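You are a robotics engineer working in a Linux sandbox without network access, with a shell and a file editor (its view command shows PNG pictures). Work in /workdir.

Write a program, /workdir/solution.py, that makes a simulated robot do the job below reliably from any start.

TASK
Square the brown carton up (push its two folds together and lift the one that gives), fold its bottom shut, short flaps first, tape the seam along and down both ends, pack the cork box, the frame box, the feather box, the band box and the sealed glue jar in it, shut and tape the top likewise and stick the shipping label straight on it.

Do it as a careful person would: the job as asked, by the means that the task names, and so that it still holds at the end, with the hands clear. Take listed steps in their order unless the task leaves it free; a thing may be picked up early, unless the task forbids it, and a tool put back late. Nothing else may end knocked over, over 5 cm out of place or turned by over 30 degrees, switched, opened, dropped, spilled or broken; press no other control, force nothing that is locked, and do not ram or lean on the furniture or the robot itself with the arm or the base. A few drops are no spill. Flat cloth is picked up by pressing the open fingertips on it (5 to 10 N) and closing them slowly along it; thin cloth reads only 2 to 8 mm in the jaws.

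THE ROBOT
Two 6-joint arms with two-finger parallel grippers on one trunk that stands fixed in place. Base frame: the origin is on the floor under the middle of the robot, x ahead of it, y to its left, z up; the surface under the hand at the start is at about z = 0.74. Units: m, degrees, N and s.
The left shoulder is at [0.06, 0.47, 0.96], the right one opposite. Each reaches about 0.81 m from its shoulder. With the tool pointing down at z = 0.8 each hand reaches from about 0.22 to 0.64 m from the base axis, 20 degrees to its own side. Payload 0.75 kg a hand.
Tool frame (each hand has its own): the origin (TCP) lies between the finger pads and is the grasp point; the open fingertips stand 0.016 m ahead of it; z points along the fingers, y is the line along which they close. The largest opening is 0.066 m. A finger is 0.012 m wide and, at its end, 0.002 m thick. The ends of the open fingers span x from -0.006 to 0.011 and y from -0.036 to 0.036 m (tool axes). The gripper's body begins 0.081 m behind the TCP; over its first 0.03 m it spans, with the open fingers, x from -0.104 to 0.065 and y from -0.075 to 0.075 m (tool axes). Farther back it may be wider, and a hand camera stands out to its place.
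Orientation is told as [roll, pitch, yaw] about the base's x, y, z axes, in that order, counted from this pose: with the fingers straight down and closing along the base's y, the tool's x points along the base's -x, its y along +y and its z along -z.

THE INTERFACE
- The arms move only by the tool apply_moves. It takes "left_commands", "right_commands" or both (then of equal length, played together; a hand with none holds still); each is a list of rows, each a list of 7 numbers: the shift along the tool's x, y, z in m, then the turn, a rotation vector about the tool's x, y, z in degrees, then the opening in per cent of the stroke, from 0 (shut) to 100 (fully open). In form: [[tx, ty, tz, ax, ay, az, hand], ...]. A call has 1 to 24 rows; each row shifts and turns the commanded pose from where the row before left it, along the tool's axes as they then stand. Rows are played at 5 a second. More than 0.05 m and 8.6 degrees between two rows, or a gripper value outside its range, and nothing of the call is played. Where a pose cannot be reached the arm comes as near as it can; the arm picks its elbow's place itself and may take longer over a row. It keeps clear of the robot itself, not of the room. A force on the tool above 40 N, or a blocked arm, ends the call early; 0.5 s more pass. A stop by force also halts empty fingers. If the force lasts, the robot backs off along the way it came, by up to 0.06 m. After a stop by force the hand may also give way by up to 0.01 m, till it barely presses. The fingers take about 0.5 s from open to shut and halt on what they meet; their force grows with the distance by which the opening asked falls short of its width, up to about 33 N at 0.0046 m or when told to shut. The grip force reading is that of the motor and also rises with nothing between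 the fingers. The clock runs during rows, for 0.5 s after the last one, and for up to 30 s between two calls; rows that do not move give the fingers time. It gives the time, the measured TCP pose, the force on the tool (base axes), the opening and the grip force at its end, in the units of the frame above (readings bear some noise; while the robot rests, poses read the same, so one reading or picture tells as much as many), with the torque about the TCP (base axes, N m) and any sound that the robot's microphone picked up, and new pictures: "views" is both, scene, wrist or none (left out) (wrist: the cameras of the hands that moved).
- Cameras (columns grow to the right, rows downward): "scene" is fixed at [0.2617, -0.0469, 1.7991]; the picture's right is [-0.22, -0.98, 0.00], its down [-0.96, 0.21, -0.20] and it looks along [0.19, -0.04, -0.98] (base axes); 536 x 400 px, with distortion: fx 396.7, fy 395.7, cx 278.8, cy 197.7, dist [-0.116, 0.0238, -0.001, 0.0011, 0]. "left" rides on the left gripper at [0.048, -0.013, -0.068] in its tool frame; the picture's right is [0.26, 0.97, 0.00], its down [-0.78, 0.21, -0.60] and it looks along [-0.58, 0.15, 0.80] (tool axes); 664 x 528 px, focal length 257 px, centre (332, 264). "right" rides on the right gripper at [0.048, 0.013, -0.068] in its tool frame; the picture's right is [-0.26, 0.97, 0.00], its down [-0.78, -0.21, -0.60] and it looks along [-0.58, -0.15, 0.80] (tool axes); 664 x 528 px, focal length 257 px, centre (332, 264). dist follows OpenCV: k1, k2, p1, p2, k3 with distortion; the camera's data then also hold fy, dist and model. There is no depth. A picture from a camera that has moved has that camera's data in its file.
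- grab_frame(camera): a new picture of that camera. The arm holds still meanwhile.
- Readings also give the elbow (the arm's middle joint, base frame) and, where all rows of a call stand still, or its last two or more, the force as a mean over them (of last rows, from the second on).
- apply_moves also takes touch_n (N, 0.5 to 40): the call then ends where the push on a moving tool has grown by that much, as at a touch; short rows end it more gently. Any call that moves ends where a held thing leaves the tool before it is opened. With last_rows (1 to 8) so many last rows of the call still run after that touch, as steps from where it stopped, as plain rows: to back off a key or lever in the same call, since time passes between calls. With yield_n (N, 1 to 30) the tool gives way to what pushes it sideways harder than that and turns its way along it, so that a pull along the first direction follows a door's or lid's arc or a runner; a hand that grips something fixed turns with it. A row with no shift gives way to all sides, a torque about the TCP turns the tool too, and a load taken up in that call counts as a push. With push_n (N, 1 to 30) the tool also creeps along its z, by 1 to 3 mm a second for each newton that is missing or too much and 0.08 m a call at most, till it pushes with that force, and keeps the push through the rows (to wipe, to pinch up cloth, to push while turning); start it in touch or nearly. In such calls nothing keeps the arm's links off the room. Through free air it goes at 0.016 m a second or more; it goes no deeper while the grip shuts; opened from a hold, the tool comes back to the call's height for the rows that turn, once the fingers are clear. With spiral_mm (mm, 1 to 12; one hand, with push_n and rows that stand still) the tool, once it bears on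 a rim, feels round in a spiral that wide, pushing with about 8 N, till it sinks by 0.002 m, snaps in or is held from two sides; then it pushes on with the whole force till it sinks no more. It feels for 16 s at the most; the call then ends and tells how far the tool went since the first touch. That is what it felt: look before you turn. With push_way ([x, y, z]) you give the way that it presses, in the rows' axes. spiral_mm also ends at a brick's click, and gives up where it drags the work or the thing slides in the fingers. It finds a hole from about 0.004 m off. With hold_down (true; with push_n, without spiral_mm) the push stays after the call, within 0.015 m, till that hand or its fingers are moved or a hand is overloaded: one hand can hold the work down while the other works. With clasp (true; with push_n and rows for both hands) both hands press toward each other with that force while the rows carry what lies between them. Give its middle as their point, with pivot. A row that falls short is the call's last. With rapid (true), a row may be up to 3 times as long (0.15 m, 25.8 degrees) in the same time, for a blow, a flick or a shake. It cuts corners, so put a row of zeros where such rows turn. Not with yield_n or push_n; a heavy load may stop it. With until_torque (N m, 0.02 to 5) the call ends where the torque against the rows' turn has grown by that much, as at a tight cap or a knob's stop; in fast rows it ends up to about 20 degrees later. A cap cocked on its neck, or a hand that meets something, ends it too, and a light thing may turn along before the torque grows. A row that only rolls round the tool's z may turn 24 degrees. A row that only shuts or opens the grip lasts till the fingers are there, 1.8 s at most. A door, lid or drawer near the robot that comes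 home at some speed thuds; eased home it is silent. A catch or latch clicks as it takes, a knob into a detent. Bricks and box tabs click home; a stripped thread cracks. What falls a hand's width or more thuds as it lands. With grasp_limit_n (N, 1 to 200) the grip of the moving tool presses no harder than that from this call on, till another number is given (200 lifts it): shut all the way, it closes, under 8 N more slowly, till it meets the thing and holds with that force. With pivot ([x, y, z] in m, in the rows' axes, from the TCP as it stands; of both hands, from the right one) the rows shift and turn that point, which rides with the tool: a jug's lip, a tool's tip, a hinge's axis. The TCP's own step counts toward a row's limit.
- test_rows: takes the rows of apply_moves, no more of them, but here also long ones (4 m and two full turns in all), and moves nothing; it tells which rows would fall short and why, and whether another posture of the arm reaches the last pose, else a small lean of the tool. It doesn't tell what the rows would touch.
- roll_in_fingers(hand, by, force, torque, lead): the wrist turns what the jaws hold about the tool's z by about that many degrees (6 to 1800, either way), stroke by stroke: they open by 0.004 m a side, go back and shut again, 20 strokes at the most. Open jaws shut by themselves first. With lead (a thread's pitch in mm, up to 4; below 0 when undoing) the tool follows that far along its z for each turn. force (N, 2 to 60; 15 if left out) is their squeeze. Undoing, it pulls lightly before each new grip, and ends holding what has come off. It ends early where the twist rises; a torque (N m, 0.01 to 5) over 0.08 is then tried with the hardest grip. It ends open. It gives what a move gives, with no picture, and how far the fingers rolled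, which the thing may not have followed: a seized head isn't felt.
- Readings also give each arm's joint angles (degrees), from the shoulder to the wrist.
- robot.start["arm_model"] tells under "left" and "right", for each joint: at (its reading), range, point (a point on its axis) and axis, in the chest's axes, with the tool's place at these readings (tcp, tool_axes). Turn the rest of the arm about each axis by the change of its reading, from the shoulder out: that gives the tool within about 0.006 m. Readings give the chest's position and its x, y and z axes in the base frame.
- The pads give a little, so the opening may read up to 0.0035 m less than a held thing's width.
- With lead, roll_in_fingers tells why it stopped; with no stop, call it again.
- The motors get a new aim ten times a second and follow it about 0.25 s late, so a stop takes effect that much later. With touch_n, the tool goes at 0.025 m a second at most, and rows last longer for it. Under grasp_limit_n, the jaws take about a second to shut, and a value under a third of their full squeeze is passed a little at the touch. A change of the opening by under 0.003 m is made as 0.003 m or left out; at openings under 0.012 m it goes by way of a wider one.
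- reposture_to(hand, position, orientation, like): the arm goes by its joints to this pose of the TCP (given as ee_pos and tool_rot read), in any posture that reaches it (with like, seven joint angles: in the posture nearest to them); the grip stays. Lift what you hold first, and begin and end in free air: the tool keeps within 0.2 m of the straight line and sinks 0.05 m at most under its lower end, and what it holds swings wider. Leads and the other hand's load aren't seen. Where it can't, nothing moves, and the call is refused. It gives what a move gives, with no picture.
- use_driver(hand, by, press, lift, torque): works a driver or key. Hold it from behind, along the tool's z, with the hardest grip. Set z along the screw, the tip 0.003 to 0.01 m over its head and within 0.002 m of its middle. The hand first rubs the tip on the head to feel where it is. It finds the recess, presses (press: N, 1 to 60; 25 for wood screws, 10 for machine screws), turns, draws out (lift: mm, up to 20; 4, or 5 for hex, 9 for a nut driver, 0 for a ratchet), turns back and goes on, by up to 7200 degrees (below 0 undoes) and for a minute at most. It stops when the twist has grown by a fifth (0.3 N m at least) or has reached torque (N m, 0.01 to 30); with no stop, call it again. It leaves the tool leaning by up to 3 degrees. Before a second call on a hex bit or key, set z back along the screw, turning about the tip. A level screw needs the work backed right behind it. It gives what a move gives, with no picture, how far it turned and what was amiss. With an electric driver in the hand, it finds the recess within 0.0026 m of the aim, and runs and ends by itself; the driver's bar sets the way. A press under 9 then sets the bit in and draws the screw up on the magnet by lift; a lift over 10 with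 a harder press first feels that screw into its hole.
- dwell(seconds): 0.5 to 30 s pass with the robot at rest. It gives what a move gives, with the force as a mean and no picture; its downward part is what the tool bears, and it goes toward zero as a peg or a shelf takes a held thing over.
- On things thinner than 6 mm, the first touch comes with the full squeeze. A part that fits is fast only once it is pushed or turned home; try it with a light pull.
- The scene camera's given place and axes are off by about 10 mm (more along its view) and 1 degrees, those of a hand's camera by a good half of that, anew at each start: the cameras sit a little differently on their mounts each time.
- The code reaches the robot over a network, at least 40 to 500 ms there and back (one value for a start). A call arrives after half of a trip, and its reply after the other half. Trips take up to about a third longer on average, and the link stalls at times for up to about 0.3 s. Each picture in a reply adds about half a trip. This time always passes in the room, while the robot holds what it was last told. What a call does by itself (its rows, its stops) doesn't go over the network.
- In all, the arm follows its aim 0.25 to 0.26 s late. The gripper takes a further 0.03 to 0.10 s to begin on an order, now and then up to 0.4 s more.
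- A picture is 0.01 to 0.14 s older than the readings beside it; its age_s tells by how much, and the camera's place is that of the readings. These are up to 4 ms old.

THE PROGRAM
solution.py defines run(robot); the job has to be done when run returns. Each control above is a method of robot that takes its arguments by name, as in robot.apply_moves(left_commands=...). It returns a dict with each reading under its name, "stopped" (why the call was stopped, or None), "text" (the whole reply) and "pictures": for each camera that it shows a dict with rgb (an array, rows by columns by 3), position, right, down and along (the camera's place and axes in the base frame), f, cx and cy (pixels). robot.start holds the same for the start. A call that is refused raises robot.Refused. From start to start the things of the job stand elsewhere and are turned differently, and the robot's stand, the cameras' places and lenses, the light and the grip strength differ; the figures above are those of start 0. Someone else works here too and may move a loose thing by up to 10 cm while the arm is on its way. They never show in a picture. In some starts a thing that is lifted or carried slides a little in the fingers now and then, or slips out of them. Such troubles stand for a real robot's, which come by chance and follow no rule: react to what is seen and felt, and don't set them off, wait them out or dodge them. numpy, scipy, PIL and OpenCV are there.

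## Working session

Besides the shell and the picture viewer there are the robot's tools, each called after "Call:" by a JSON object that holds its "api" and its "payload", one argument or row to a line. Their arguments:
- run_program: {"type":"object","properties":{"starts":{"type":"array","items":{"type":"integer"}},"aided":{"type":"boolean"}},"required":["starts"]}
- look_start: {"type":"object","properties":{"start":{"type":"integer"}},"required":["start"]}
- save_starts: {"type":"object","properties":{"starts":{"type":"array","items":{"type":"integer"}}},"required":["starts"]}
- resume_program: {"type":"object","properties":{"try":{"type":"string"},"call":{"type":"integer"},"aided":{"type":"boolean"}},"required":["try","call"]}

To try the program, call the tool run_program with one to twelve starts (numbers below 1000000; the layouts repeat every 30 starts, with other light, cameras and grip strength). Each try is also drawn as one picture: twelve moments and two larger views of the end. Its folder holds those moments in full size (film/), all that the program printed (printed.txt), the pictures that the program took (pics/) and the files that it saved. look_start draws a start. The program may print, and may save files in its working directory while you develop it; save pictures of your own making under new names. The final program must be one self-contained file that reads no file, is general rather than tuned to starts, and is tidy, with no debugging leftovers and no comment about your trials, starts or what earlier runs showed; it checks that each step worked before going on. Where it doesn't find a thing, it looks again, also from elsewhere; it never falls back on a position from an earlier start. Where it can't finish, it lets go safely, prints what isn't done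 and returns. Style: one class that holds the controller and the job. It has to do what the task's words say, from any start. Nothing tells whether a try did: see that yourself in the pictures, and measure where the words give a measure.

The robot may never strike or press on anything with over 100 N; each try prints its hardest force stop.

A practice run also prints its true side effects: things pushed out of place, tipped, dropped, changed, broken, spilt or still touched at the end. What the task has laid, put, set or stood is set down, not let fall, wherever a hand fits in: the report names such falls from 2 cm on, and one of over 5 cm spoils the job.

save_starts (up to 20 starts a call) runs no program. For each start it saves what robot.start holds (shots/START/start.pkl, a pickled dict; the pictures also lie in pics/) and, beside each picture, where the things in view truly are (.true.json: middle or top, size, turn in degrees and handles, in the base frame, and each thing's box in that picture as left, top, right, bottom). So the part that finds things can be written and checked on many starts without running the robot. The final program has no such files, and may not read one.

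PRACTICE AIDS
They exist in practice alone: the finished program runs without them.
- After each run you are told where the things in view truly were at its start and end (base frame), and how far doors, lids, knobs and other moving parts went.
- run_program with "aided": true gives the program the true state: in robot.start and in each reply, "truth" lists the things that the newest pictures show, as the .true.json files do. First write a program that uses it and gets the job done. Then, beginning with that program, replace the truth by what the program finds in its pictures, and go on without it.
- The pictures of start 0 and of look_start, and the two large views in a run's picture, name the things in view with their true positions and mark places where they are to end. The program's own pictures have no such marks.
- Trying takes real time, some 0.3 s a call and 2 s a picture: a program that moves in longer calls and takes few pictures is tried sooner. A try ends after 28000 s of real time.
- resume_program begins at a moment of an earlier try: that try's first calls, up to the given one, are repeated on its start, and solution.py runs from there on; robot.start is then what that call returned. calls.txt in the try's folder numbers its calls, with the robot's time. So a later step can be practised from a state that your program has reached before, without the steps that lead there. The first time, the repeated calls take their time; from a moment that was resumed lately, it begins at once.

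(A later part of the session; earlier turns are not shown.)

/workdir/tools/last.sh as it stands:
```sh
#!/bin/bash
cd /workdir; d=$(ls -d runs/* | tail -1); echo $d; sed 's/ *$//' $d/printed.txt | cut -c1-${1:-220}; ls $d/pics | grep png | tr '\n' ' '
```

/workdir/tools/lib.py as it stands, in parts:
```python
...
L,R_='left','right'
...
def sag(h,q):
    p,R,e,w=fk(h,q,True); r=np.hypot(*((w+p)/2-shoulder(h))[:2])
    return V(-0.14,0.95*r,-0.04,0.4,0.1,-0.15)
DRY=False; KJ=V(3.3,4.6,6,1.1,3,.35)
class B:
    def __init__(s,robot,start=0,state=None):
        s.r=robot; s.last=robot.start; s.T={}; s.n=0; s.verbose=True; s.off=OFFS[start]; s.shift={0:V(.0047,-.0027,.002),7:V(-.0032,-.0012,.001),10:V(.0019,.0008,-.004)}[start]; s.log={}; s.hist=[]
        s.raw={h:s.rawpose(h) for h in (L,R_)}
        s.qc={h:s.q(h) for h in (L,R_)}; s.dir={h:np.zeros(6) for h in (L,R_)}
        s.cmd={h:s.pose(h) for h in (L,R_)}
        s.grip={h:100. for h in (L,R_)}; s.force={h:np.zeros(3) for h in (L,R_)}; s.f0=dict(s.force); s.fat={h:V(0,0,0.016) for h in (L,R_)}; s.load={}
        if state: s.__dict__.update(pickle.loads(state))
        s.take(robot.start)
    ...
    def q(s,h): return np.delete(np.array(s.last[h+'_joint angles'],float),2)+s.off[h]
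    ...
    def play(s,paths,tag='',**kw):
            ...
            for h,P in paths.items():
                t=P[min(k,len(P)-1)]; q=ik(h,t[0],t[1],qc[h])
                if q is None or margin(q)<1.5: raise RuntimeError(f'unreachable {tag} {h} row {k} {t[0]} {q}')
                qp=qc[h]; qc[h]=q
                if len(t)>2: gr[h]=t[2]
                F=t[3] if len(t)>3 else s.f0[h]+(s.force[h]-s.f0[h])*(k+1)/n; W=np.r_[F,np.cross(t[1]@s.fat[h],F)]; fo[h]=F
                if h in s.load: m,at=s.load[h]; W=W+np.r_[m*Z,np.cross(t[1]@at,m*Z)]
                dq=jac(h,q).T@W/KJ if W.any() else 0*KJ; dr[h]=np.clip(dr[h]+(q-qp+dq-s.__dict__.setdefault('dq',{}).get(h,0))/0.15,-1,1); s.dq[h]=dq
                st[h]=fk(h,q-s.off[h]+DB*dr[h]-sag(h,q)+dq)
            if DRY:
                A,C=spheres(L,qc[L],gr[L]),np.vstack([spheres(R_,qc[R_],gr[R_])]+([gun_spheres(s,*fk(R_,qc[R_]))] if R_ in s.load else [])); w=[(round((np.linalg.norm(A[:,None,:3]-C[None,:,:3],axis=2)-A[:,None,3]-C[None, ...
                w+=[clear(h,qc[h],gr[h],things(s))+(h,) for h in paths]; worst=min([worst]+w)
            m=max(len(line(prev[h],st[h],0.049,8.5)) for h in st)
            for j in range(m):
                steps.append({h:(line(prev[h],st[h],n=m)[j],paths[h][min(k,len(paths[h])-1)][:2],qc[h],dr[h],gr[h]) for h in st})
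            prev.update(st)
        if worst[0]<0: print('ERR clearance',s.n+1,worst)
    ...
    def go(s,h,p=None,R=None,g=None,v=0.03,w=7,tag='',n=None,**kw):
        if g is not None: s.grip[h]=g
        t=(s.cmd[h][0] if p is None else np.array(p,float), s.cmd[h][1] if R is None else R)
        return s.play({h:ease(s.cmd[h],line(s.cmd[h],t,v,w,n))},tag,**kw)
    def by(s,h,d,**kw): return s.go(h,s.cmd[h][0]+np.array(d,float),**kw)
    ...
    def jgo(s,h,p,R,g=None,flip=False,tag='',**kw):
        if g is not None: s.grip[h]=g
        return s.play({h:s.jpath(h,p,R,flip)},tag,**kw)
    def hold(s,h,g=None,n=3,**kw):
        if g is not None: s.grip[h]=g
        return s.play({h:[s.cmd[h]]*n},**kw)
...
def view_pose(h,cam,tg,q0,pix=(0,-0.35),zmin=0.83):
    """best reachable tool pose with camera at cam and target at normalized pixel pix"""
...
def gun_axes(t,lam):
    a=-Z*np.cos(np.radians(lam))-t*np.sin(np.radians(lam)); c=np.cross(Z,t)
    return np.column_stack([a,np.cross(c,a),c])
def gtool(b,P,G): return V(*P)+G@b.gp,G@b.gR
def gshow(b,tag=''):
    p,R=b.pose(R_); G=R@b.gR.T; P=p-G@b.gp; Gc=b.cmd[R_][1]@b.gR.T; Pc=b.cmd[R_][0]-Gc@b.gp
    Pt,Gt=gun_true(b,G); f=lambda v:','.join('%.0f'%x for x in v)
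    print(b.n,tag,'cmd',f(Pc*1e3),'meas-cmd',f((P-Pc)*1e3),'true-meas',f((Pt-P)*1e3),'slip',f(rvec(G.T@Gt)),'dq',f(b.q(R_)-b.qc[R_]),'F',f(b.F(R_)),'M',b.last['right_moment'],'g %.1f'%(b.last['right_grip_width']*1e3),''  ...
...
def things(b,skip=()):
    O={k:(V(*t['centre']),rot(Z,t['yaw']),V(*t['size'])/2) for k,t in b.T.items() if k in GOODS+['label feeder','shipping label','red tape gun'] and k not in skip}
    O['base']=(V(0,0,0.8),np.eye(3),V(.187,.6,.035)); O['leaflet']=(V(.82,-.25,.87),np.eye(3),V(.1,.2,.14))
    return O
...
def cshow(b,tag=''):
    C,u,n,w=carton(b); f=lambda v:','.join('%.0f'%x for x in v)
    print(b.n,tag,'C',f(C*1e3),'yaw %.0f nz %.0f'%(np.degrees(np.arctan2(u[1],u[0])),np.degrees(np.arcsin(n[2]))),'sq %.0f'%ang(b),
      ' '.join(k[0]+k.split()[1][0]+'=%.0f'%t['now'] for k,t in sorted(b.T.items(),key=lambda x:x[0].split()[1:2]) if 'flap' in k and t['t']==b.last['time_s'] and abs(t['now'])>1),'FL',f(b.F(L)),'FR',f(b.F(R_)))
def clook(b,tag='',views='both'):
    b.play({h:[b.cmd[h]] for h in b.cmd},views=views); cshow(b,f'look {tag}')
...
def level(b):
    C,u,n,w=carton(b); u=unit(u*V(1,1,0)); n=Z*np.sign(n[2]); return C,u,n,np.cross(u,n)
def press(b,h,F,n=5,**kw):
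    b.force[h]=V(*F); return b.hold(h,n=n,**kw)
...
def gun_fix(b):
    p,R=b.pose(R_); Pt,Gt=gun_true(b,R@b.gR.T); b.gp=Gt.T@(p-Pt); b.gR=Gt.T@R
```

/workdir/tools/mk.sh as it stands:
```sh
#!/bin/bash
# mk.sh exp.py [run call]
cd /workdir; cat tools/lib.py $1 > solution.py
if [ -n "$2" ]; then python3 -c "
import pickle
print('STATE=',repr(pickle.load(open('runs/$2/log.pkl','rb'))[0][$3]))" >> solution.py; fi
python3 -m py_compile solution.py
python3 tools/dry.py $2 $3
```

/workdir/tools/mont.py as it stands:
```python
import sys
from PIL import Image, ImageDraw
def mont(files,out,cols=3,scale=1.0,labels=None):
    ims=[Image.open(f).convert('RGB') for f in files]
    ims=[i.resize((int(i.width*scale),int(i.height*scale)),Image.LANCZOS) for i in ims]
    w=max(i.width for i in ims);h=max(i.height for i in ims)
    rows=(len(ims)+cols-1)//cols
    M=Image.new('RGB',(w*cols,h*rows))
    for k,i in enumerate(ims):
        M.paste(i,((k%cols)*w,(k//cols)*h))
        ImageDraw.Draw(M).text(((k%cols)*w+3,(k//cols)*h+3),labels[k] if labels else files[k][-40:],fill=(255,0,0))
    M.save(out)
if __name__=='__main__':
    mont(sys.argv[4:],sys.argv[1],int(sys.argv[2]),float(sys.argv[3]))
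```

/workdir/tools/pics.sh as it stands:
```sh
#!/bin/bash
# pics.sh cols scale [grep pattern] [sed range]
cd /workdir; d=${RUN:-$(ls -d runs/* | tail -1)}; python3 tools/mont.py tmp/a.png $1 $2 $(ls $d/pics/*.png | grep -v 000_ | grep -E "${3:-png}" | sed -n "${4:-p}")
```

View /workdir/tmp/a.png

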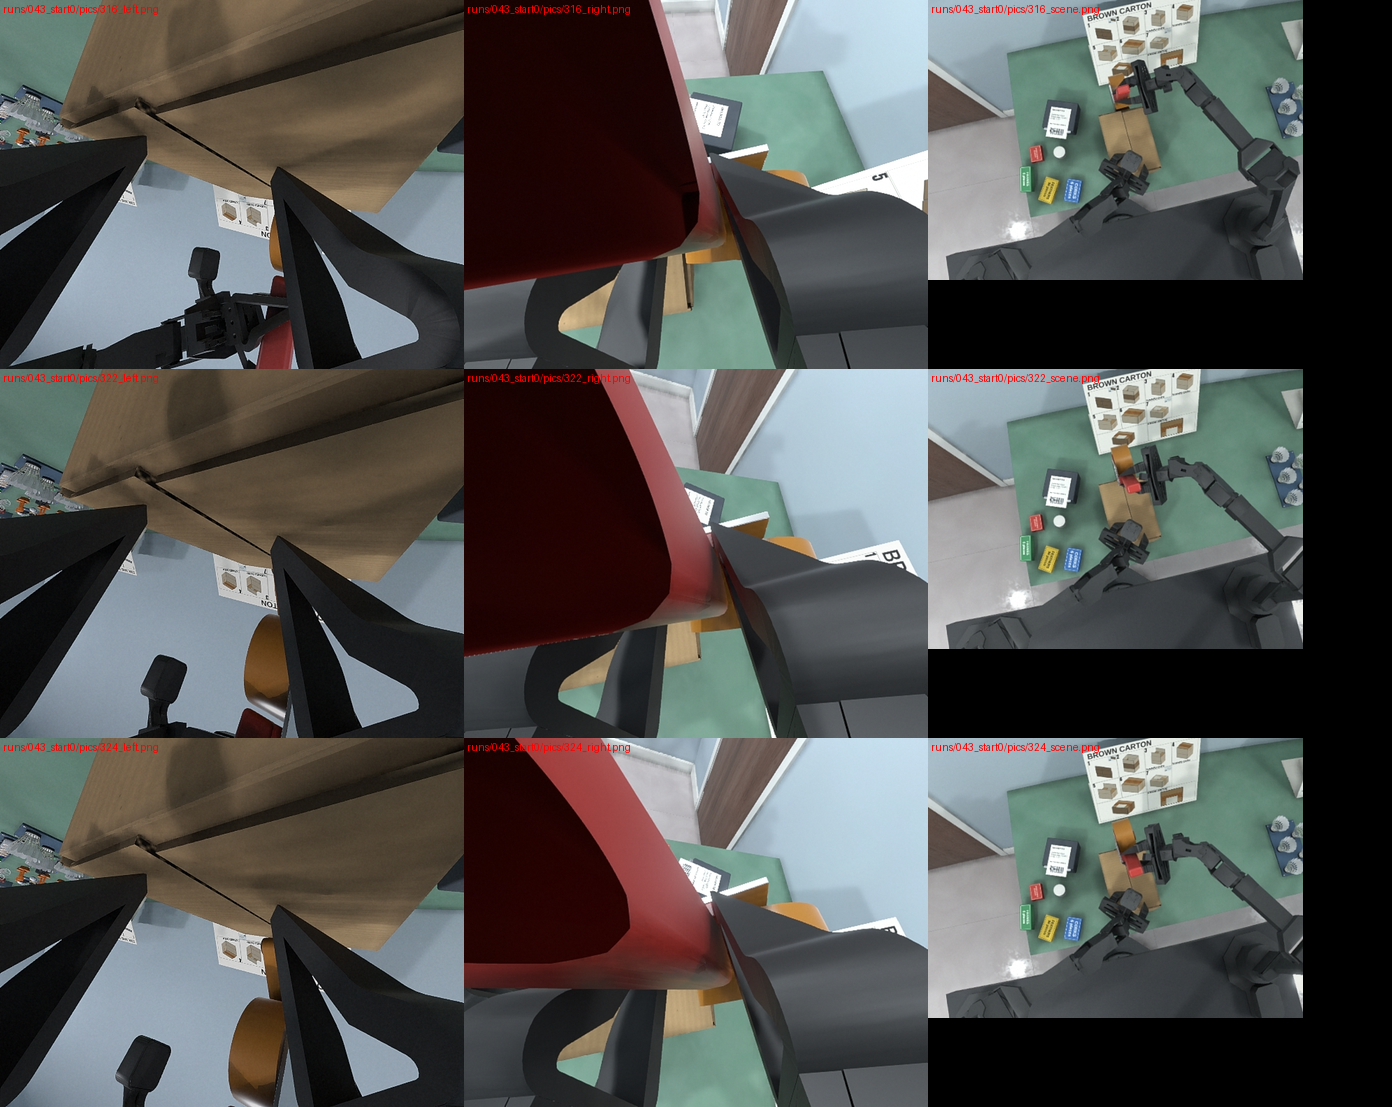

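```bash
cd /workdir && cat > exp/e27.py <<'E'
def main(b):
    b.verbose=False
    C,u,n,w=level(b); T=C+0.0523*Z
    def at(s,z,lam): return gtool(b,T+s*u+z*Z,gun_axes(u,lam))
    for s in (-0.06,-0.05,-0.04,-0.03): b.go(R_,*at(s,0.002,25),v=0.004,w=3); gshow(b)
    press(b,L,0*Z); b.by(L,0.03*Z-0.03*w); b.by(L,0.03*Z-0.1*w); clook(b)
    b.jgo(L,*view_pose(L,T-0.12*u-0.16*w+0.08*Z,T-0.08*u,b.q(L),zmin=0.86,pix=(0,-0.5)),flip=None); clook(b); gshow(b)
    for s in (-0.01,0.01,0.03,0.05,0.07): b.go(R_,*at(s,0.002,25),v=0.004,w=3); gshow(b); cshow(b)
    clook(b)
E
tools/mk.sh exp/e27.py 043_start0 263
```

```text
DRY ERR clearance 264 (np.float64(-0.005), 'red tape gun', 'right')
DRY ERR clearance 265 (np.float64(-0.005), 'red tape gun', 'right')
DRY ERR clearance 266 (np.float64(-0.005), 'red tape gun', 'right')
DRY ERR clearance 267 (np.float64(-0.005), 'red tape gun', 'right')
DRY ERR clearance 268 (np.float64(-0.033), 'red tape gun', 'left')
DRY ERR clearance 269 (np.float64(-0.018), 'red tape gun', 'left')
DRY ERR clearance 271 (np.float64(-0.005), 'red tape gun', 'right')
DRY ERR clearance 272 (np.float64(-0.021), 'red tape gun', 'left')
DRY ERR clearance 273 (np.float64(-0.005), 'red tape gun', 'right')
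DRY ERR clearance 274 (np.float64(-0.005), 'red tape gun', 'right')
DRY ERR clearance 275 (np.float64(-0.005), 'red tape gun', 'right')
DRY ERR clearance 276 (np.float64(-0.005), 'red tape gun', 'right')
DRY ERR clearance 277 (np.float64(-0.001), 'red tape gun', 'right')
```

```bash
cd /workdir && sed -i "s/and k not in skip}/and k not in skip and not (k=='red tape gun' and hasattr(b,'gp'))}/" tools/lib.py && tools/mk.sh exp/e27.py 043_start0 263
```

```text
DRY ERR clearance 272 (np.float64(-0.006), 'hands')
```

Call:
{"api": "resume_program", "payload": {
  "try": "043_start0",
  "call": 263,
  "aided": true
}}

```text
start 0: the program ran to its end; ended at 566 s after 16 calls; force stops 0; side effects: order gun is still touched; picture: runs/044_start0/film.png
truly, at the start (base frame, m): brown carton middle [0.39, -0.174, 0.742], turned -68.0 degrees; cork box middle [0.325, 0.031, 0.753], turned 174.0 degrees; brown carton inside top [0.348, -0.191, 0.818], turned -68.0 degrees; frame box middle [0.448, 0.032, 0.76], turned 171.0 degrees; feather box middle [0.336, 0.216, 0.755], turned 150.0 degrees; band box middle [0.481, 0.24, 0.754], turned 179.0 degrees; sealed glue jar middle [0.467, 0.149, 0.759], turned -27.0 degrees; shipping label middle [0.568, 0.125, 0.815], turned -110.0 degrees; brown carton left bottom flap middle [0.3, -0.178, 0.748], turned to 0.0 degrees (shut 90.0, open 0.0); brown carton left wall middle [0.378, -0.146, 0.748], turned to 2.0 degrees (shut 90.0, open 0.0); brown carton front bottom flap middle [0.307, -0.208, 0.742], turned to 0.0 degrees (shut 90.0, open 0.0); brown carton left top flap middle [0.457, -0.115, 0.748], turned to 0.0 degrees (shut 90.0, open 0.0); brown carton front top flap middle [0.472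, -0.141, 0.742], turned to 0.0 degrees (shut 90.0, open 0.0); brown carton back bottom flap middle [0.363, -0.347, 0.751], turned to 0.0 degrees (shut 90.0, open 0.0); brown carton back wall middle [0.446, -0.313, 0.751], turned to 178.0 degrees (shut 90.0, open 0.0); label feeder middle [0.593, 0.116, 0.777], turned -110.0 degrees
truly, at the end (base frame, m): brown carton middle [0.426, -0.026, 0.866], turned -179.0 degrees; cork box middle [0.315, 0.128, 0.753], turned 159.0 degrees; brown carton inside top [0.428, -0.103, 0.911], turned -179.0 degrees; frame box middle [0.393, 0.291, 0.76], turned 172.0 degrees; feather box middle [0.336, 0.216, 0.755], turned 150.0 degrees; band box middle [0.481, 0.24, 0.754], turned 179.0 degrees; sealed glue jar middle [0.467, 0.149, 0.759], turned -27.0 degrees; shipping label middle [0.568, 0.125, 0.815], turned -110.0 degrees; red tape gun middle [0.349, -0.116, 1.076], turned -5.0 degrees; brown carton front bottom flap middle [0.427, -0.064, 0.921], turned to 83.7 degrees (shut 90.0, open 0.0); brown carton left bottom flap middle [0.493, -0.1, 0.911], turned to 93.7 degrees (shut 90.0, open 0.0); brown carton left wall middle [0.531, -0.101, 0.866], turned to 87.5 degrees (shut 90.0, open 0.0); brown carton back bottom flap middle [0.422, -0.142, 0.917], turned to 90.3 degrees (shut 90.0, open 0.0); brown carton right bottom flap middle [0.356, -0.106, 0.913], turned to 90.3 degrees (shut 90.0, open 0.0); brown carton front top flap middle [0.426, -0.028, 0.778], turned to 2.8 degrees (shut 90.0, open 0.0); brown carton back wall middle [0.423, -0.18, 0.866], turned to 92.5 degrees (shut 90.0, open 0.0)
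truly, parts that move: brown carton left bottom flap turns from 90 (shut) to 0 (open) degrees: 0 at the start, 0 to 93.7 on the way, 93.7 at the end; brown carton left wall turns from 90 (shut) to 0 (open) degrees: 2 at the start, 2 to 87.5 on the way, 87.5 at the end; brown carton front bottom flap turns from 90 (shut) to 0 (open) degrees: 0 at the start, 0 to 90.4 on the way, 83.7 at the end; brown carton left top flap turns from 90 (shut) to 0 (open) degrees: 0 at the start, 0 to 0 on the way, 0 at the end; brown carton front top flap turns from 90 (shut) to 0 (open) degrees: 0 at the start, 0 to 4.4 on the way, 2.8 at the end; brown carton back bottom flap turns from 90 (shut) to 0 (open) degrees: 0 at the start, 0 to 90.3 on the way, 90.3 at the end; brown carton back wall turns from 90 (shut) to 0 (open) degrees: 178 at the start, 92.5 to 178 on the way, 92.5 at the end; brown carton right bottom flap turns from 90 (shut) to 0 (open) degrees: 91 at the start, 90.3 to 91 on the way, 90.3 at the end
```

```bash
cd /workdir && tools/last.sh; tools/pics.sh 3 0.8 "left|scene" '3,$p'
```

```text
runs/044_start0
264  cmd 490,-108,922 meas-cmd 8,-2,2 true-meas 24,-12,9 slip -2,-4,7 dq -0,-0,0,-0,-0,-2 F 8,3,3 M [-0.1, -0.27, 0.23] g 22.6
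265  cmd 480,-109,922 meas-cmd 7,-2,2 true-meas 24,-12,9 slip -3,-3,7 dq -0,-0,0,0,-0,-2 F 8,4,2 M [-0.09, -0.27, 0.19] g 22.6
266  cmd 470,-109,922 meas-cmd 6,-2,2 true-meas 24,-11,10 slip -3,-3,8 dq -0,-0,0,0,-0,-2 F 8,3,3 M [-0.1, -0.26, 0.21] g 22.6
267  cmd 460,-110,922 meas-cmd 6,-1,2 true-meas 25,-13,10 slip -3,-3,8 dq -0,-0,0,0,-0,-2 F 8,4,3 M [-0.03, -0.22, 0.2] g 22.6
271 look  C 429,-104,868 yaw -179 nz -90 sq 87 lb=94 fb=84 bb=90 rb=91 ft=4 FL 4,-8,1 FR 7,3,2
273 look  C 429,-104,868 yaw -179 nz -90 sq 87 lb=94 fb=84 bb=90 rb=91 ft=4 FL -12,7,-2 FR 6,2,3
273  cmd 460,-110,922 meas-cmd 5,-0,3 true-meas 23,-17,9 slip -4,-5,7 dq -0,-0,0,0,-0,-2 F 6,2,3 M [-0.03, -0.21, 0.18] g 22.2
274  cmd 440,-110,922 meas-cmd 8,-2,2 true-meas 26,-16,10 slip -3,-5,8 dq -0,-0,0,0,-0,-2 F 8,4,2 M [0.1, -0.26, 0.19] g 22.2
274  C 429,-106,868 yaw -179 nz -90 sq 87 lb=94 fb=84 bb=90 rb=91 ft=3 FL -12,7,-1 FR 8,4,2
275  cmd 420,-111,922 meas-cmd 7,-3,2 true-meas 24,-15,11 slip -3,-4,7 dq -0,-0,0,-0,-0,-2 F 8,4,2 M [0.08, -0.25, 0.22] g 22.2
275  C 429,-106,868 yaw -179 nz -90 sq 87 lb=94 fb=84 bb=90 rb=91 ft=3 FL -11,7,0 FR 8,4,2
NOTE 276 ['heard: snap']
276  cmd 400,-112,922 meas-cmd 8,-3,2 true-meas 24,-15,11 slip -3,-4,8 dq -0,0,-0,-1,-0,-1 F 7,4,2 M [0.08, -0.21, 0.19] g 22.2
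276  C 429,-106,868 yaw -179 nz -90 sq 87 lb=94 fb=84 bb=90 rb=90 ft=3 FL -11,7,-1 FR 7,4,2
277  cmd 380,-113,922 meas-cmd 8,-2,2 true-meas 25,-15,11 slip -4,-4,7 dq -0,-0,0,0,-0,-2 F 7,4,3 M [0.07, -0.26, 0.21] g 22.2
277  C 429,-106,868 yaw -179 nz -90 sq 87 lb=94 fb=84 bb=90 rb=90 ft=3 FL -11,7,-1 FR 7,4,3
278  cmd 360,-113,922 meas-cmd 7,-2,2 true-meas 25,-16,10 slip -3,-4,7 dq -0,-0,0,-0,-0,-2 F 7,4,2 M [0.13, -0.22, 0.22] g 22.2
278  C 429,-106,868 yaw -179 nz -90 sq 88 lb=94 fb=84 bb=90 rb=90 ft=3 FL -11,7,-2 FR 7,4,2
279 look  C 429,-106,868 yaw -179 nz -90 sq 88 lb=94 fb=84 bb=90 rb=90 ft=3 FL -11,8,-1 FR 7,5,3

326_left.png 326_right.png 326_scene.png 334_left.png 334_right.png 334_scene.png 336_left.png 336_right.png 336_scene.png 342_left.png 342_right.png 342_scene.png 
```

View /workdir/tmp/a.png

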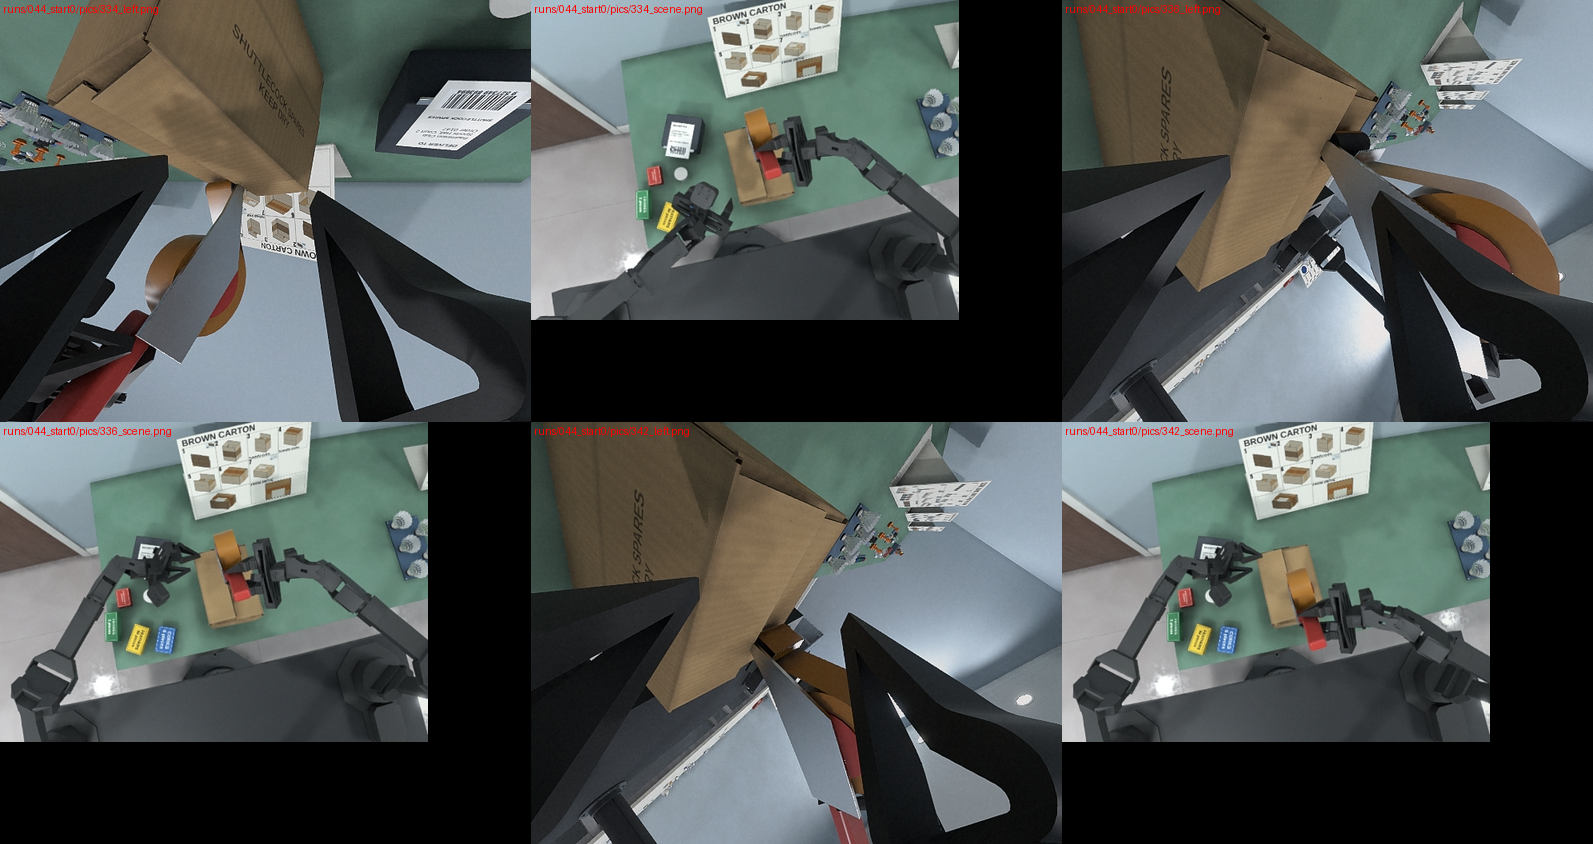

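```bash
cd /workdir && python3 tools/crop.py 200,30,500,380 2 2.6 runs/044_start0/pics/336_left.png runs/044_start0/pics/342_left.png; cat tools/crop.py
```

```text
import sys
from PIL import Image, ImageDraw
x0,y0,x1,y1=map(int,sys.argv[1].split(',')); cols=int(sys.argv[2]); sc=float(sys.argv[3]); fs=sys.argv[4:]
w,h=int((x1-x0)*sc),int((y1-y0)*sc); M=Image.new('RGB',(w*cols,h*((len(fs)+cols-1)//cols)))
for k,f in enumerate(fs):
    M.paste(Image.open(f).convert('RGB').crop((x0,y0,x1,y1)).resize((w,h),Image.LANCZOS),(k%cols*w,k//cols*h)); ImageDraw.Draw(M).text((k%cols*w+3,k//cols*h+3),f.split('/')[-1],fill=(255,0,0))
M.save('/workdir/tmp/a.png')
```

View /workdir/tmp/a.png

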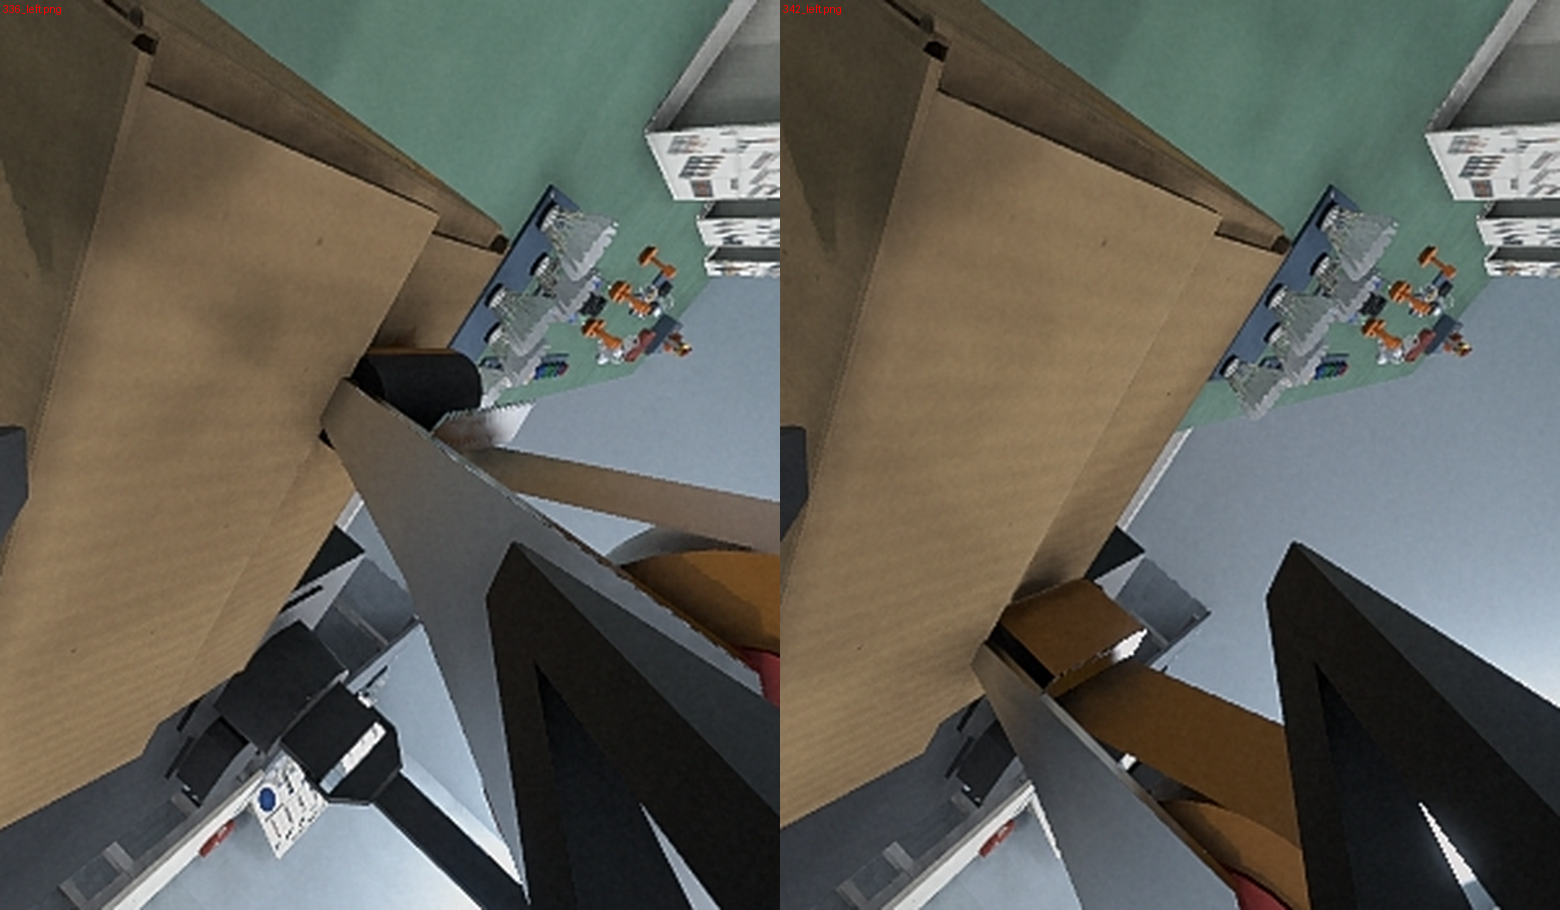

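```bash
cd /workdir && cat > exp/e28.py <<'E'
def main(b):
    b.verbose=False
    C,u,n,w=level(b); T=C+0.0523*Z
    b.by(R_,0.08*Z,v=0.01); clook(b); b.by(R_,0.2*w-0.1*u)
    for c,t in ((T-0.19*u-0.14*w+0.07*Z,T-0.11*u),(T-0.06*u-0.1*w+0.2*Z,T)):
        b.jgo(L,*view_pose(L,c,t,b.q(L),zmin=0.85,pix=(0,-0.55)),flip=None); clook(b)
E
tools/mk.sh exp/e28.py 044_start0 279
```

```text
DRY ERR TypeError('Value after * must be an iterable, not NoneType') [171, 336]
```

Call:
{"api": "resume_program", "payload": {
  "try": "044_start0",
  "call": 279,
  "aided": true
}}

```text
start 0: the program ran to its end; ended at 573 s after 3 calls; force stops 0; side effects: order gun is still touched; picture: runs/045_start0/film.png
truly, at the start (base frame, m): brown carton middle [0.39, -0.174, 0.742], turned -68.0 degrees; cork box middle [0.325, 0.031, 0.753], turned 174.0 degrees; brown carton inside top [0.348, -0.191, 0.818], turned -68.0 degrees; frame box middle [0.448, 0.032, 0.76], turned 171.0 degrees; feather box middle [0.336, 0.216, 0.755], turned 150.0 degrees; band box middle [0.481, 0.24, 0.754], turned 179.0 degrees; sealed glue jar middle [0.467, 0.149, 0.759], turned -27.0 degrees; shipping label middle [0.568, 0.125, 0.815], turned -110.0 degrees; brown carton left bottom flap middle [0.3, -0.178, 0.748], turned to 0.0 degrees (shut 90.0, open 0.0); brown carton left wall middle [0.378, -0.146, 0.748], turned to 2.0 degrees (shut 90.0, open 0.0); brown carton front bottom flap middle [0.307, -0.208, 0.742], turned to 0.0 degrees (shut 90.0, open 0.0); brown carton left top flap middle [0.457, -0.115, 0.748], turned to 0.0 degrees (shut 90.0, open 0.0); brown carton front top flap middle [0.472, -0.141, 0.742], turned to 0.0 degrees (shut 90.0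, open 0.0); brown carton back bottom flap middle [0.363, -0.347, 0.751], turned to 0.0 degrees (shut 90.0, open 0.0); brown carton back wall middle [0.446, -0.313, 0.751], turned to 178.0 degrees (shut 90.0, open 0.0); label feeder middle [0.593, 0.116, 0.777], turned -110.0 degrees
truly, at the end (base frame, m): brown carton middle [0.426, -0.027, 0.866], turned -179.0 degrees; cork box middle [0.315, 0.128, 0.753], turned 159.0 degrees; brown carton inside top [0.428, -0.104, 0.911], turned -179.0 degrees; frame box middle [0.393, 0.291, 0.76], turned 172.0 degrees; feather box middle [0.336, 0.216, 0.755], turned 150.0 degrees; band box middle [0.481, 0.24, 0.754], turned 179.0 degrees; sealed glue jar middle [0.467, 0.149, 0.759], turned -27.0 degrees; shipping label middle [0.568, 0.125, 0.815], turned -110.0 degrees; red tape gun middle [0.451, -0.314, 1.137], turned -8.0 degrees; brown carton front bottom flap middle [0.427, -0.057, 0.94], turned to 53.3 degrees (shut 90.0, open 0.0); brown carton left bottom flap middle [0.493, -0.101, 0.911], turned to 93.7 degrees (shut 90.0, open 0.0); brown carton left wall middle [0.531, -0.102, 0.866], turned to 87.4 degrees (shut 90.0, open 0.0); brown carton back bottom flap middle [0.422, -0.15, 0.94], turned to 53.3 degrees (shut 90.0, open 0.0); brown carton right bottom flap middle [0.356, -0.107, 0.913], turned to 90.3 degrees (shut 90.0, open 0.0); brown carton front top flap middle [0.426, -0.028, 0.778], turned to 2.1 degrees (shut 90.0, open 0.0); brown carton back wall middle [0.423, -0.18, 0.866], turned to 92.6 degrees (shut 90.0, open 0.0)
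truly, parts that move: brown carton left bottom flap turns from 90 (shut) to 0 (open) degrees: 0 at the start, 0 to 93.7 on the way, 93.7 at the end; brown carton left wall turns from 90 (shut) to 0 (open) degrees: 2 at the start, 2 to 87.5 on the way, 87.4 at the end; brown carton front bottom flap turns from 90 (shut) to 0 (open) degrees: 0 at the start, 0 to 90.4 on the way, 53.3 at the end; brown carton left top flap turns from 90 (shut) to 0 (open) degrees: 0 at the start, -0.7 to 0 on the way, -0.7 at the end; brown carton front top flap turns from 90 (shut) to 0 (open) degrees: 0 at the start, 0 to 2.8 on the way, 2.1 at the end; brown carton back bottom flap turns from 90 (shut) to 0 (open) degrees: 0 at the start, 0 to 90.3 on the way, 53.3 at the end; brown carton back wall turns from 90 (shut) to 0 (open) degrees: 178 at the start, 92.5 to 178 on the way, 92.6 at the end; brown carton right bottom flap turns from 90 (shut) to 0 (open) degrees: 91 at the start, 90.3 to 91 on the way, 90.3 at the end
```

```bash
cd /workdir && tools/last.sh; tools/pics.sh 3 0.8 "left|scene" '3,$p'
```

```text
runs/045_start0
281 look  C 429,-106,868 yaw -179 nz -90 sq 87 lb=94 fb=53 bb=53 rb=90 ft=2 FL -11,7,-1 FR -3,-1,-8
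ERR TypeError('Value after * must be an iterable, not NoneType') [171, 336]

344_left.png 344_right.png 344_scene.png 346_left.png 346_right.png 346_scene.png 
```

View /workdir/tmp/a.png

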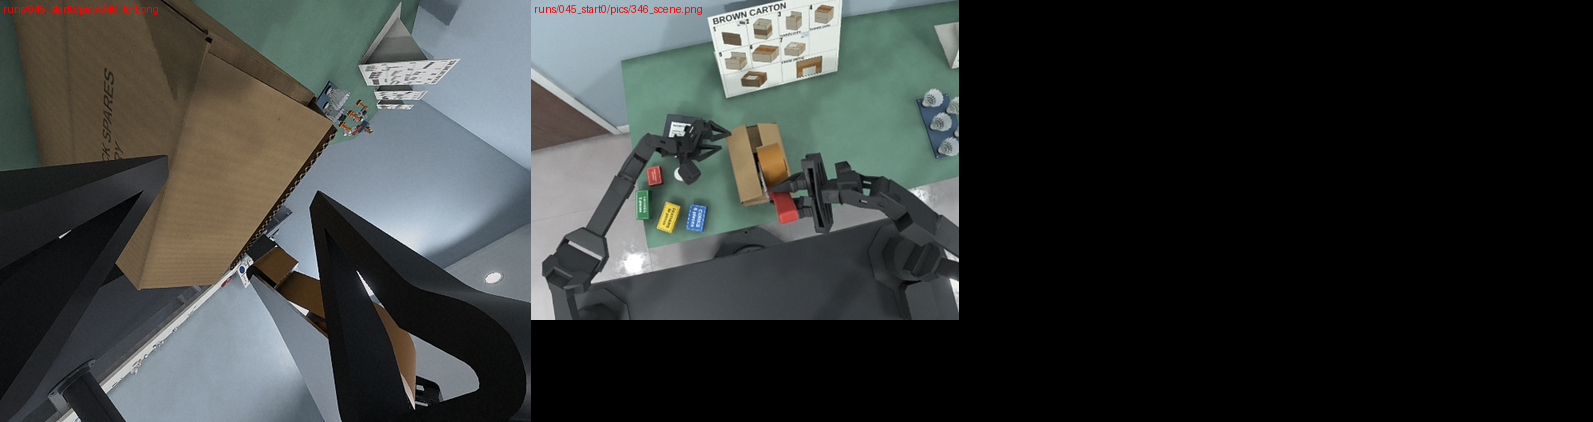

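```bash
cd /workdir && python3 - <<'E'
s=open('tools/lib.py').read()
s=s.replace("s.load={}","s.load={}; s.bias={h:np.zeros(6) for h in (L,R_)}").replace("-sag(h,q)+dq)","-sag(h,q)+dq+s.bias[h])")
s+='''def trim(b,h):
    b.bias[h]=b.bias[h]+b.qc[h]-b.q(h); b.hold(h,n=2)
'''
open('tools/lib.py','w').write(s)
E
cat > exp/e29.py <<'E'
def main(b):
    b.verbose=False
    C,u,n,w=level(b); T=C+0.0523*Z
    def at(s,z,lam): return gtool(b,T+s*u+z*Z,gun_axes(u,lam))
    clook(b,views='scene')
    if not DRY: gun_fix(b)
    b.fat[R_]=b.gR.T@-b.gp
    b.go(R_,*at(-0.02,0.09,22)); b.go(R_,*at(-0.05,0.075,22)); trim(b,R_); gshow(b)
    b.go(R_,*at(-0.05,0.0125,22),v=0.008); gshow(b); cshow(b)
    for F in (8,12,16,20): press(b,R_,-F*Z); gshow(b,F); clook(b)
    for s in (-0.03,-0.01,0.01,0.03): b.go(R_,*at(s,0.0125,22),v=0.004); gshow(b); clook(b)
E
tools/mk.sh exp/e29.py 045_start0 282
```

```text
(no output)
```

Call:
{"api": "resume_program", "payload": {
  "try": "045_start0",
  "call": 282,
  "aided": true
}}

```text
start 0: the program ran to its end; ended at 603 s after 21 calls; force stops 0; side effects: order gun is still touched; picture: runs/046_start0/film.png
truly, at the start (base frame, m): brown carton middle [0.39, -0.174, 0.742], turned -68.0 degrees; cork box middle [0.325, 0.031, 0.753], turned 174.0 degrees; brown carton inside top [0.348, -0.191, 0.818], turned -68.0 degrees; frame box middle [0.448, 0.032, 0.76], turned 171.0 degrees; feather box middle [0.336, 0.216, 0.755], turned 150.0 degrees; band box middle [0.481, 0.24, 0.754], turned 179.0 degrees; sealed glue jar middle [0.467, 0.149, 0.759], turned -27.0 degrees; shipping label middle [0.568, 0.125, 0.815], turned -110.0 degrees; brown carton left bottom flap middle [0.3, -0.178, 0.748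], turned to 0.0 degrees (shut 90.0, open 0.0); brown carton left wall middle [0.378, -0.146, 0.748], turned to 2.0 degrees (shut 90.0, open 0.0); brown carton front bottom flap middle [0.307, -0.208, 0.742], turned to 0.0 degrees (shut 90.0, open 0.0); brown carton left top flap middle [0.457, -0.115, 0.748], turned to 0.0 degrees (shut 90.0, open 0.0); brown carton front top flap middle [0.472, -0.141, 0.742], turned to 0.0 degrees (shut 90.0, open 0.0); brown carton back bottom flap middle [0.363, -0.347, 0.751], turned to 0.0 degrees (shut 90.0, open 0.0); brown carton back wall middle [0.446, -0.313, 0.751], turned to 178.0 degrees (shut 90.0, open 0.0); label feeder middle [0.593, 0.116, 0.777], turned -110.0 degrees
truly, at the end (base frame, m): brown carton middle [0.426, -0.029, 0.866], turned -179.0 degrees; cork box middle [0.315, 0.128, 0.753], turned 159.0 degrees; brown carton inside top [0.428, -0.105, 0.911], turned -179.0 degrees; frame box middle [0.393, 0.291, 0.76], turned 172.0 degrees; feather box middle [0.336, 0.216, 0.755], turned 150.0 degrees; band box middle [0.481, 0.24, 0.754], turned 179.0 degrees; sealed glue jar middle [0.467, 0.149, 0.759], turned -27.0 degrees; shipping label middle [0.568, 0.125, 0.815], turned -110.0 degrees; red tape gun middle [0.391, -0.106, 1.079], turned -1.0 degrees; brown carton front bottom flap middle [0.427, -0.067, 0.917], turned to 90.4 degrees (shut 90.0, open 0.0); brown carton left bottom flap middle [0.493, -0.102, 0.911], turned to 93.7 degrees (shut 90.0, open 0.0); brown carton left wall middle [0.531, -0.103, 0.866], turned to 87.4 degrees (shut 90.0, open 0.0); brown carton back bottom flap middle [0.422, -0.144, 0.917], turned to 90.2 degrees (shut 90.0, open 0.0); brown carton right bottom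 flap middle [0.356, -0.108, 0.913], turned to 90.7 degrees (shut 90.0, open 0.0); brown carton front top flap middle [0.426, -0.029, 0.778], turned to 0.7 degrees (shut 90.0, open 0.0); brown carton back wall middle [0.423, -0.182, 0.866], turned to 92.6 degrees (shut 90.0, open 0.0)
truly, parts that move: brown carton left bottom flap turns from 90 (shut) to 0 (open) degrees: 0 at the start, 0 to 93.7 on the way, 93.7 at the end; brown carton left wall turns from 90 (shut) to 0 (open) degrees: 2 at the start, 2 to 87.5 on the way, 87.4 at the end; brown carton front bottom flap turns from 90 (shut) to 0 (open) degrees: 0 at the start, 0 to 90.4 on the way, 90.4 at the end; brown carton left top flap turns from 90 (shut) to 0 (open) degrees: 0 at the start, 0 to 0 on the way, 0 at the end; brown carton front top flap turns from 90 (shut) to 0 (open) degrees: 0 at the start, 0 to 2.8 on the way, 0.7 at the end; brown carton back bottom flap turns from 90 (shut) to 0 (open) degrees: 0 at the start, 0 to 90.3 on the way, 90.2 at the end; brown carton back wall turns from 90 (shut) to 0 (open) degrees: 178 at the start, 92.5 to 178 on the way, 92.6 at the end; brown carton right bottom flap turns from 90 (shut) to 0 (open) degrees: 90.3 at the start, 90.3 to 90.7 on the way, 90.7 at the end
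```

```bash
cd /workdir && tools/last.sh 150 | head -n -1;  python3 tools/crop.py 200,30,500,380 4 1.3 $(ls runs/046_start0/pics/*_left.png | tail -8)
```

```text
runs/046_start0
283 look  C 429,-106,868 yaw -179 nz -90 sq 87 lb=94 fb=53 bb=53 rb=90 ft=2 FL -11,8,-1 FR -6,1,-8
286  cmd 479,-105,996 meas-cmd 0,-0,-4 true-meas 2,1,1 slip -0,1,1 dq -0,1,-0,0,1,-0 F -6,-3,-7 M [-0.06, 0.13, -0.03] g 21.5
287  cmd 479,-105,933 meas-cmd 5,2,6 true-meas -1,1,1 slip 1,0,0 dq -0,0,-1,0,0,-1 F 3,2,4 M [-0.1, 0.07, 0.21] g 21.5
287  C 429,-107,868 yaw -179 nz -90 sq 87 lb=94 fb=86 bb=85 rb=90 ft=2 FL -11,7,-0 FR 3,2,4
NOTE 288 ['heard: rip']
288 8 cmd 479,-105,933 meas-cmd 4,-1,2 true-meas -1,1,0 slip 1,0,0 dq -0,0,-1,-0,0,-0 F 1,-0,6 M [0.08, -0.24, 0.02] g 21.5
289 look  C 429,-107,868 yaw -179 nz -90 sq 87 lb=94 fb=89 bb=89 rb=90 ft=2 FL -11,7,-1 FR -1,-0,7
290 12 cmd 479,-105,933 meas-cmd 2,0,-0 true-meas 2,1,1 slip -1,0,1 dq -0,0,-0,0,1,-1 F 2,1,10 M [-0.06, -0.44, -0.08] g 21.5
291 look  C 429,-107,868 yaw -179 nz -90 sq 87 lb=94 fb=90 bb=90 rb=90 ft=2 FL -11,8,-0 FR 2,2,11
292 16 cmd 479,-105,933 meas-cmd 1,1,-1 true-meas 2,0,1 slip 1,-0,1 dq -0,0,-0,0,1,-0 F 3,2,16 M [-0.05, -0.47, 0.15] g 21.8
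293 look  C 429,-107,868 yaw -179 nz -90 sq 87 lb=94 fb=90 bb=90 rb=90 ft=2 FL -10,7,-1 FR 2,2,15
294 20 cmd 479,-105,933 meas-cmd -2,1,-2 true-meas 5,-0,2 slip 1,-1,2 dq -0,0,-0,-0,1,0 F 0,-0,17 M [0.2, -0.63, -0.16] g 21.8
295 look  C 429,-107,868 yaw -179 nz -90 sq 87 lb=94 fb=90 bb=90 rb=91 ft=2 FL -11,7,-1 FR 1,2,16
296  cmd 459,-106,933 meas-cmd 2,-3,-5 true-meas 13,3,5 slip 1,0,4 dq -0,1,-0,-1,1,-0 F 8,2,10 M [0.14, -0.65, 0.25] g 22.2
297 look  C 429,-108,868 yaw -179 nz -90 sq 87 lb=94 fb=90 bb=90 rb=91 FL -11,8,-1 FR 7,2,9
NOTE 298 ['heard: rip']
298  cmd 439,-106,933 meas-cmd 1,-4,-5 true-meas 15,-0,5 slip 0,-0,5 dq -0,1,-0,-1,1,-0 F 6,3,9 M [0.1, -0.59, 0.21] g 22.2
299 look  C 429,-108,868 yaw -179 nz -90 sq 87 lb=94 fb=90 bb=90 rb=91 FL -11,7,-0 FR 6,3,8
NOTE 300 ['heard: rip']
300  cmd 419,-107,933 meas-cmd 0,-3,-6 true-meas 14,0,6 slip 0,-0,5 dq -0,1,-0,-1,0,0 F 7,4,9 M [0.11, -0.63, 0.2] g 22.2
301 look  C 429,-108,868 yaw -179 nz -90 sq 87 lb=94 fb=90 bb=90 rb=91 FL -11,7,-1 FR 6,3,9
NOTE 302 ['heard: rip']
302  cmd 399,-107,933 meas-cmd 2,-4,-6 true-meas 13,0,6 slip 0,-0,5 dq -0,0,0,-0,1,-1 F 6,2,9 M [0.09, -0.53, 0.17] g 22.2
303 look  C 429,-108,868 yaw -179 nz -90 sq 87 lb=94 fb=90 bb=90 rb=91 FL -11,7,-1 FR 6,2,9
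```

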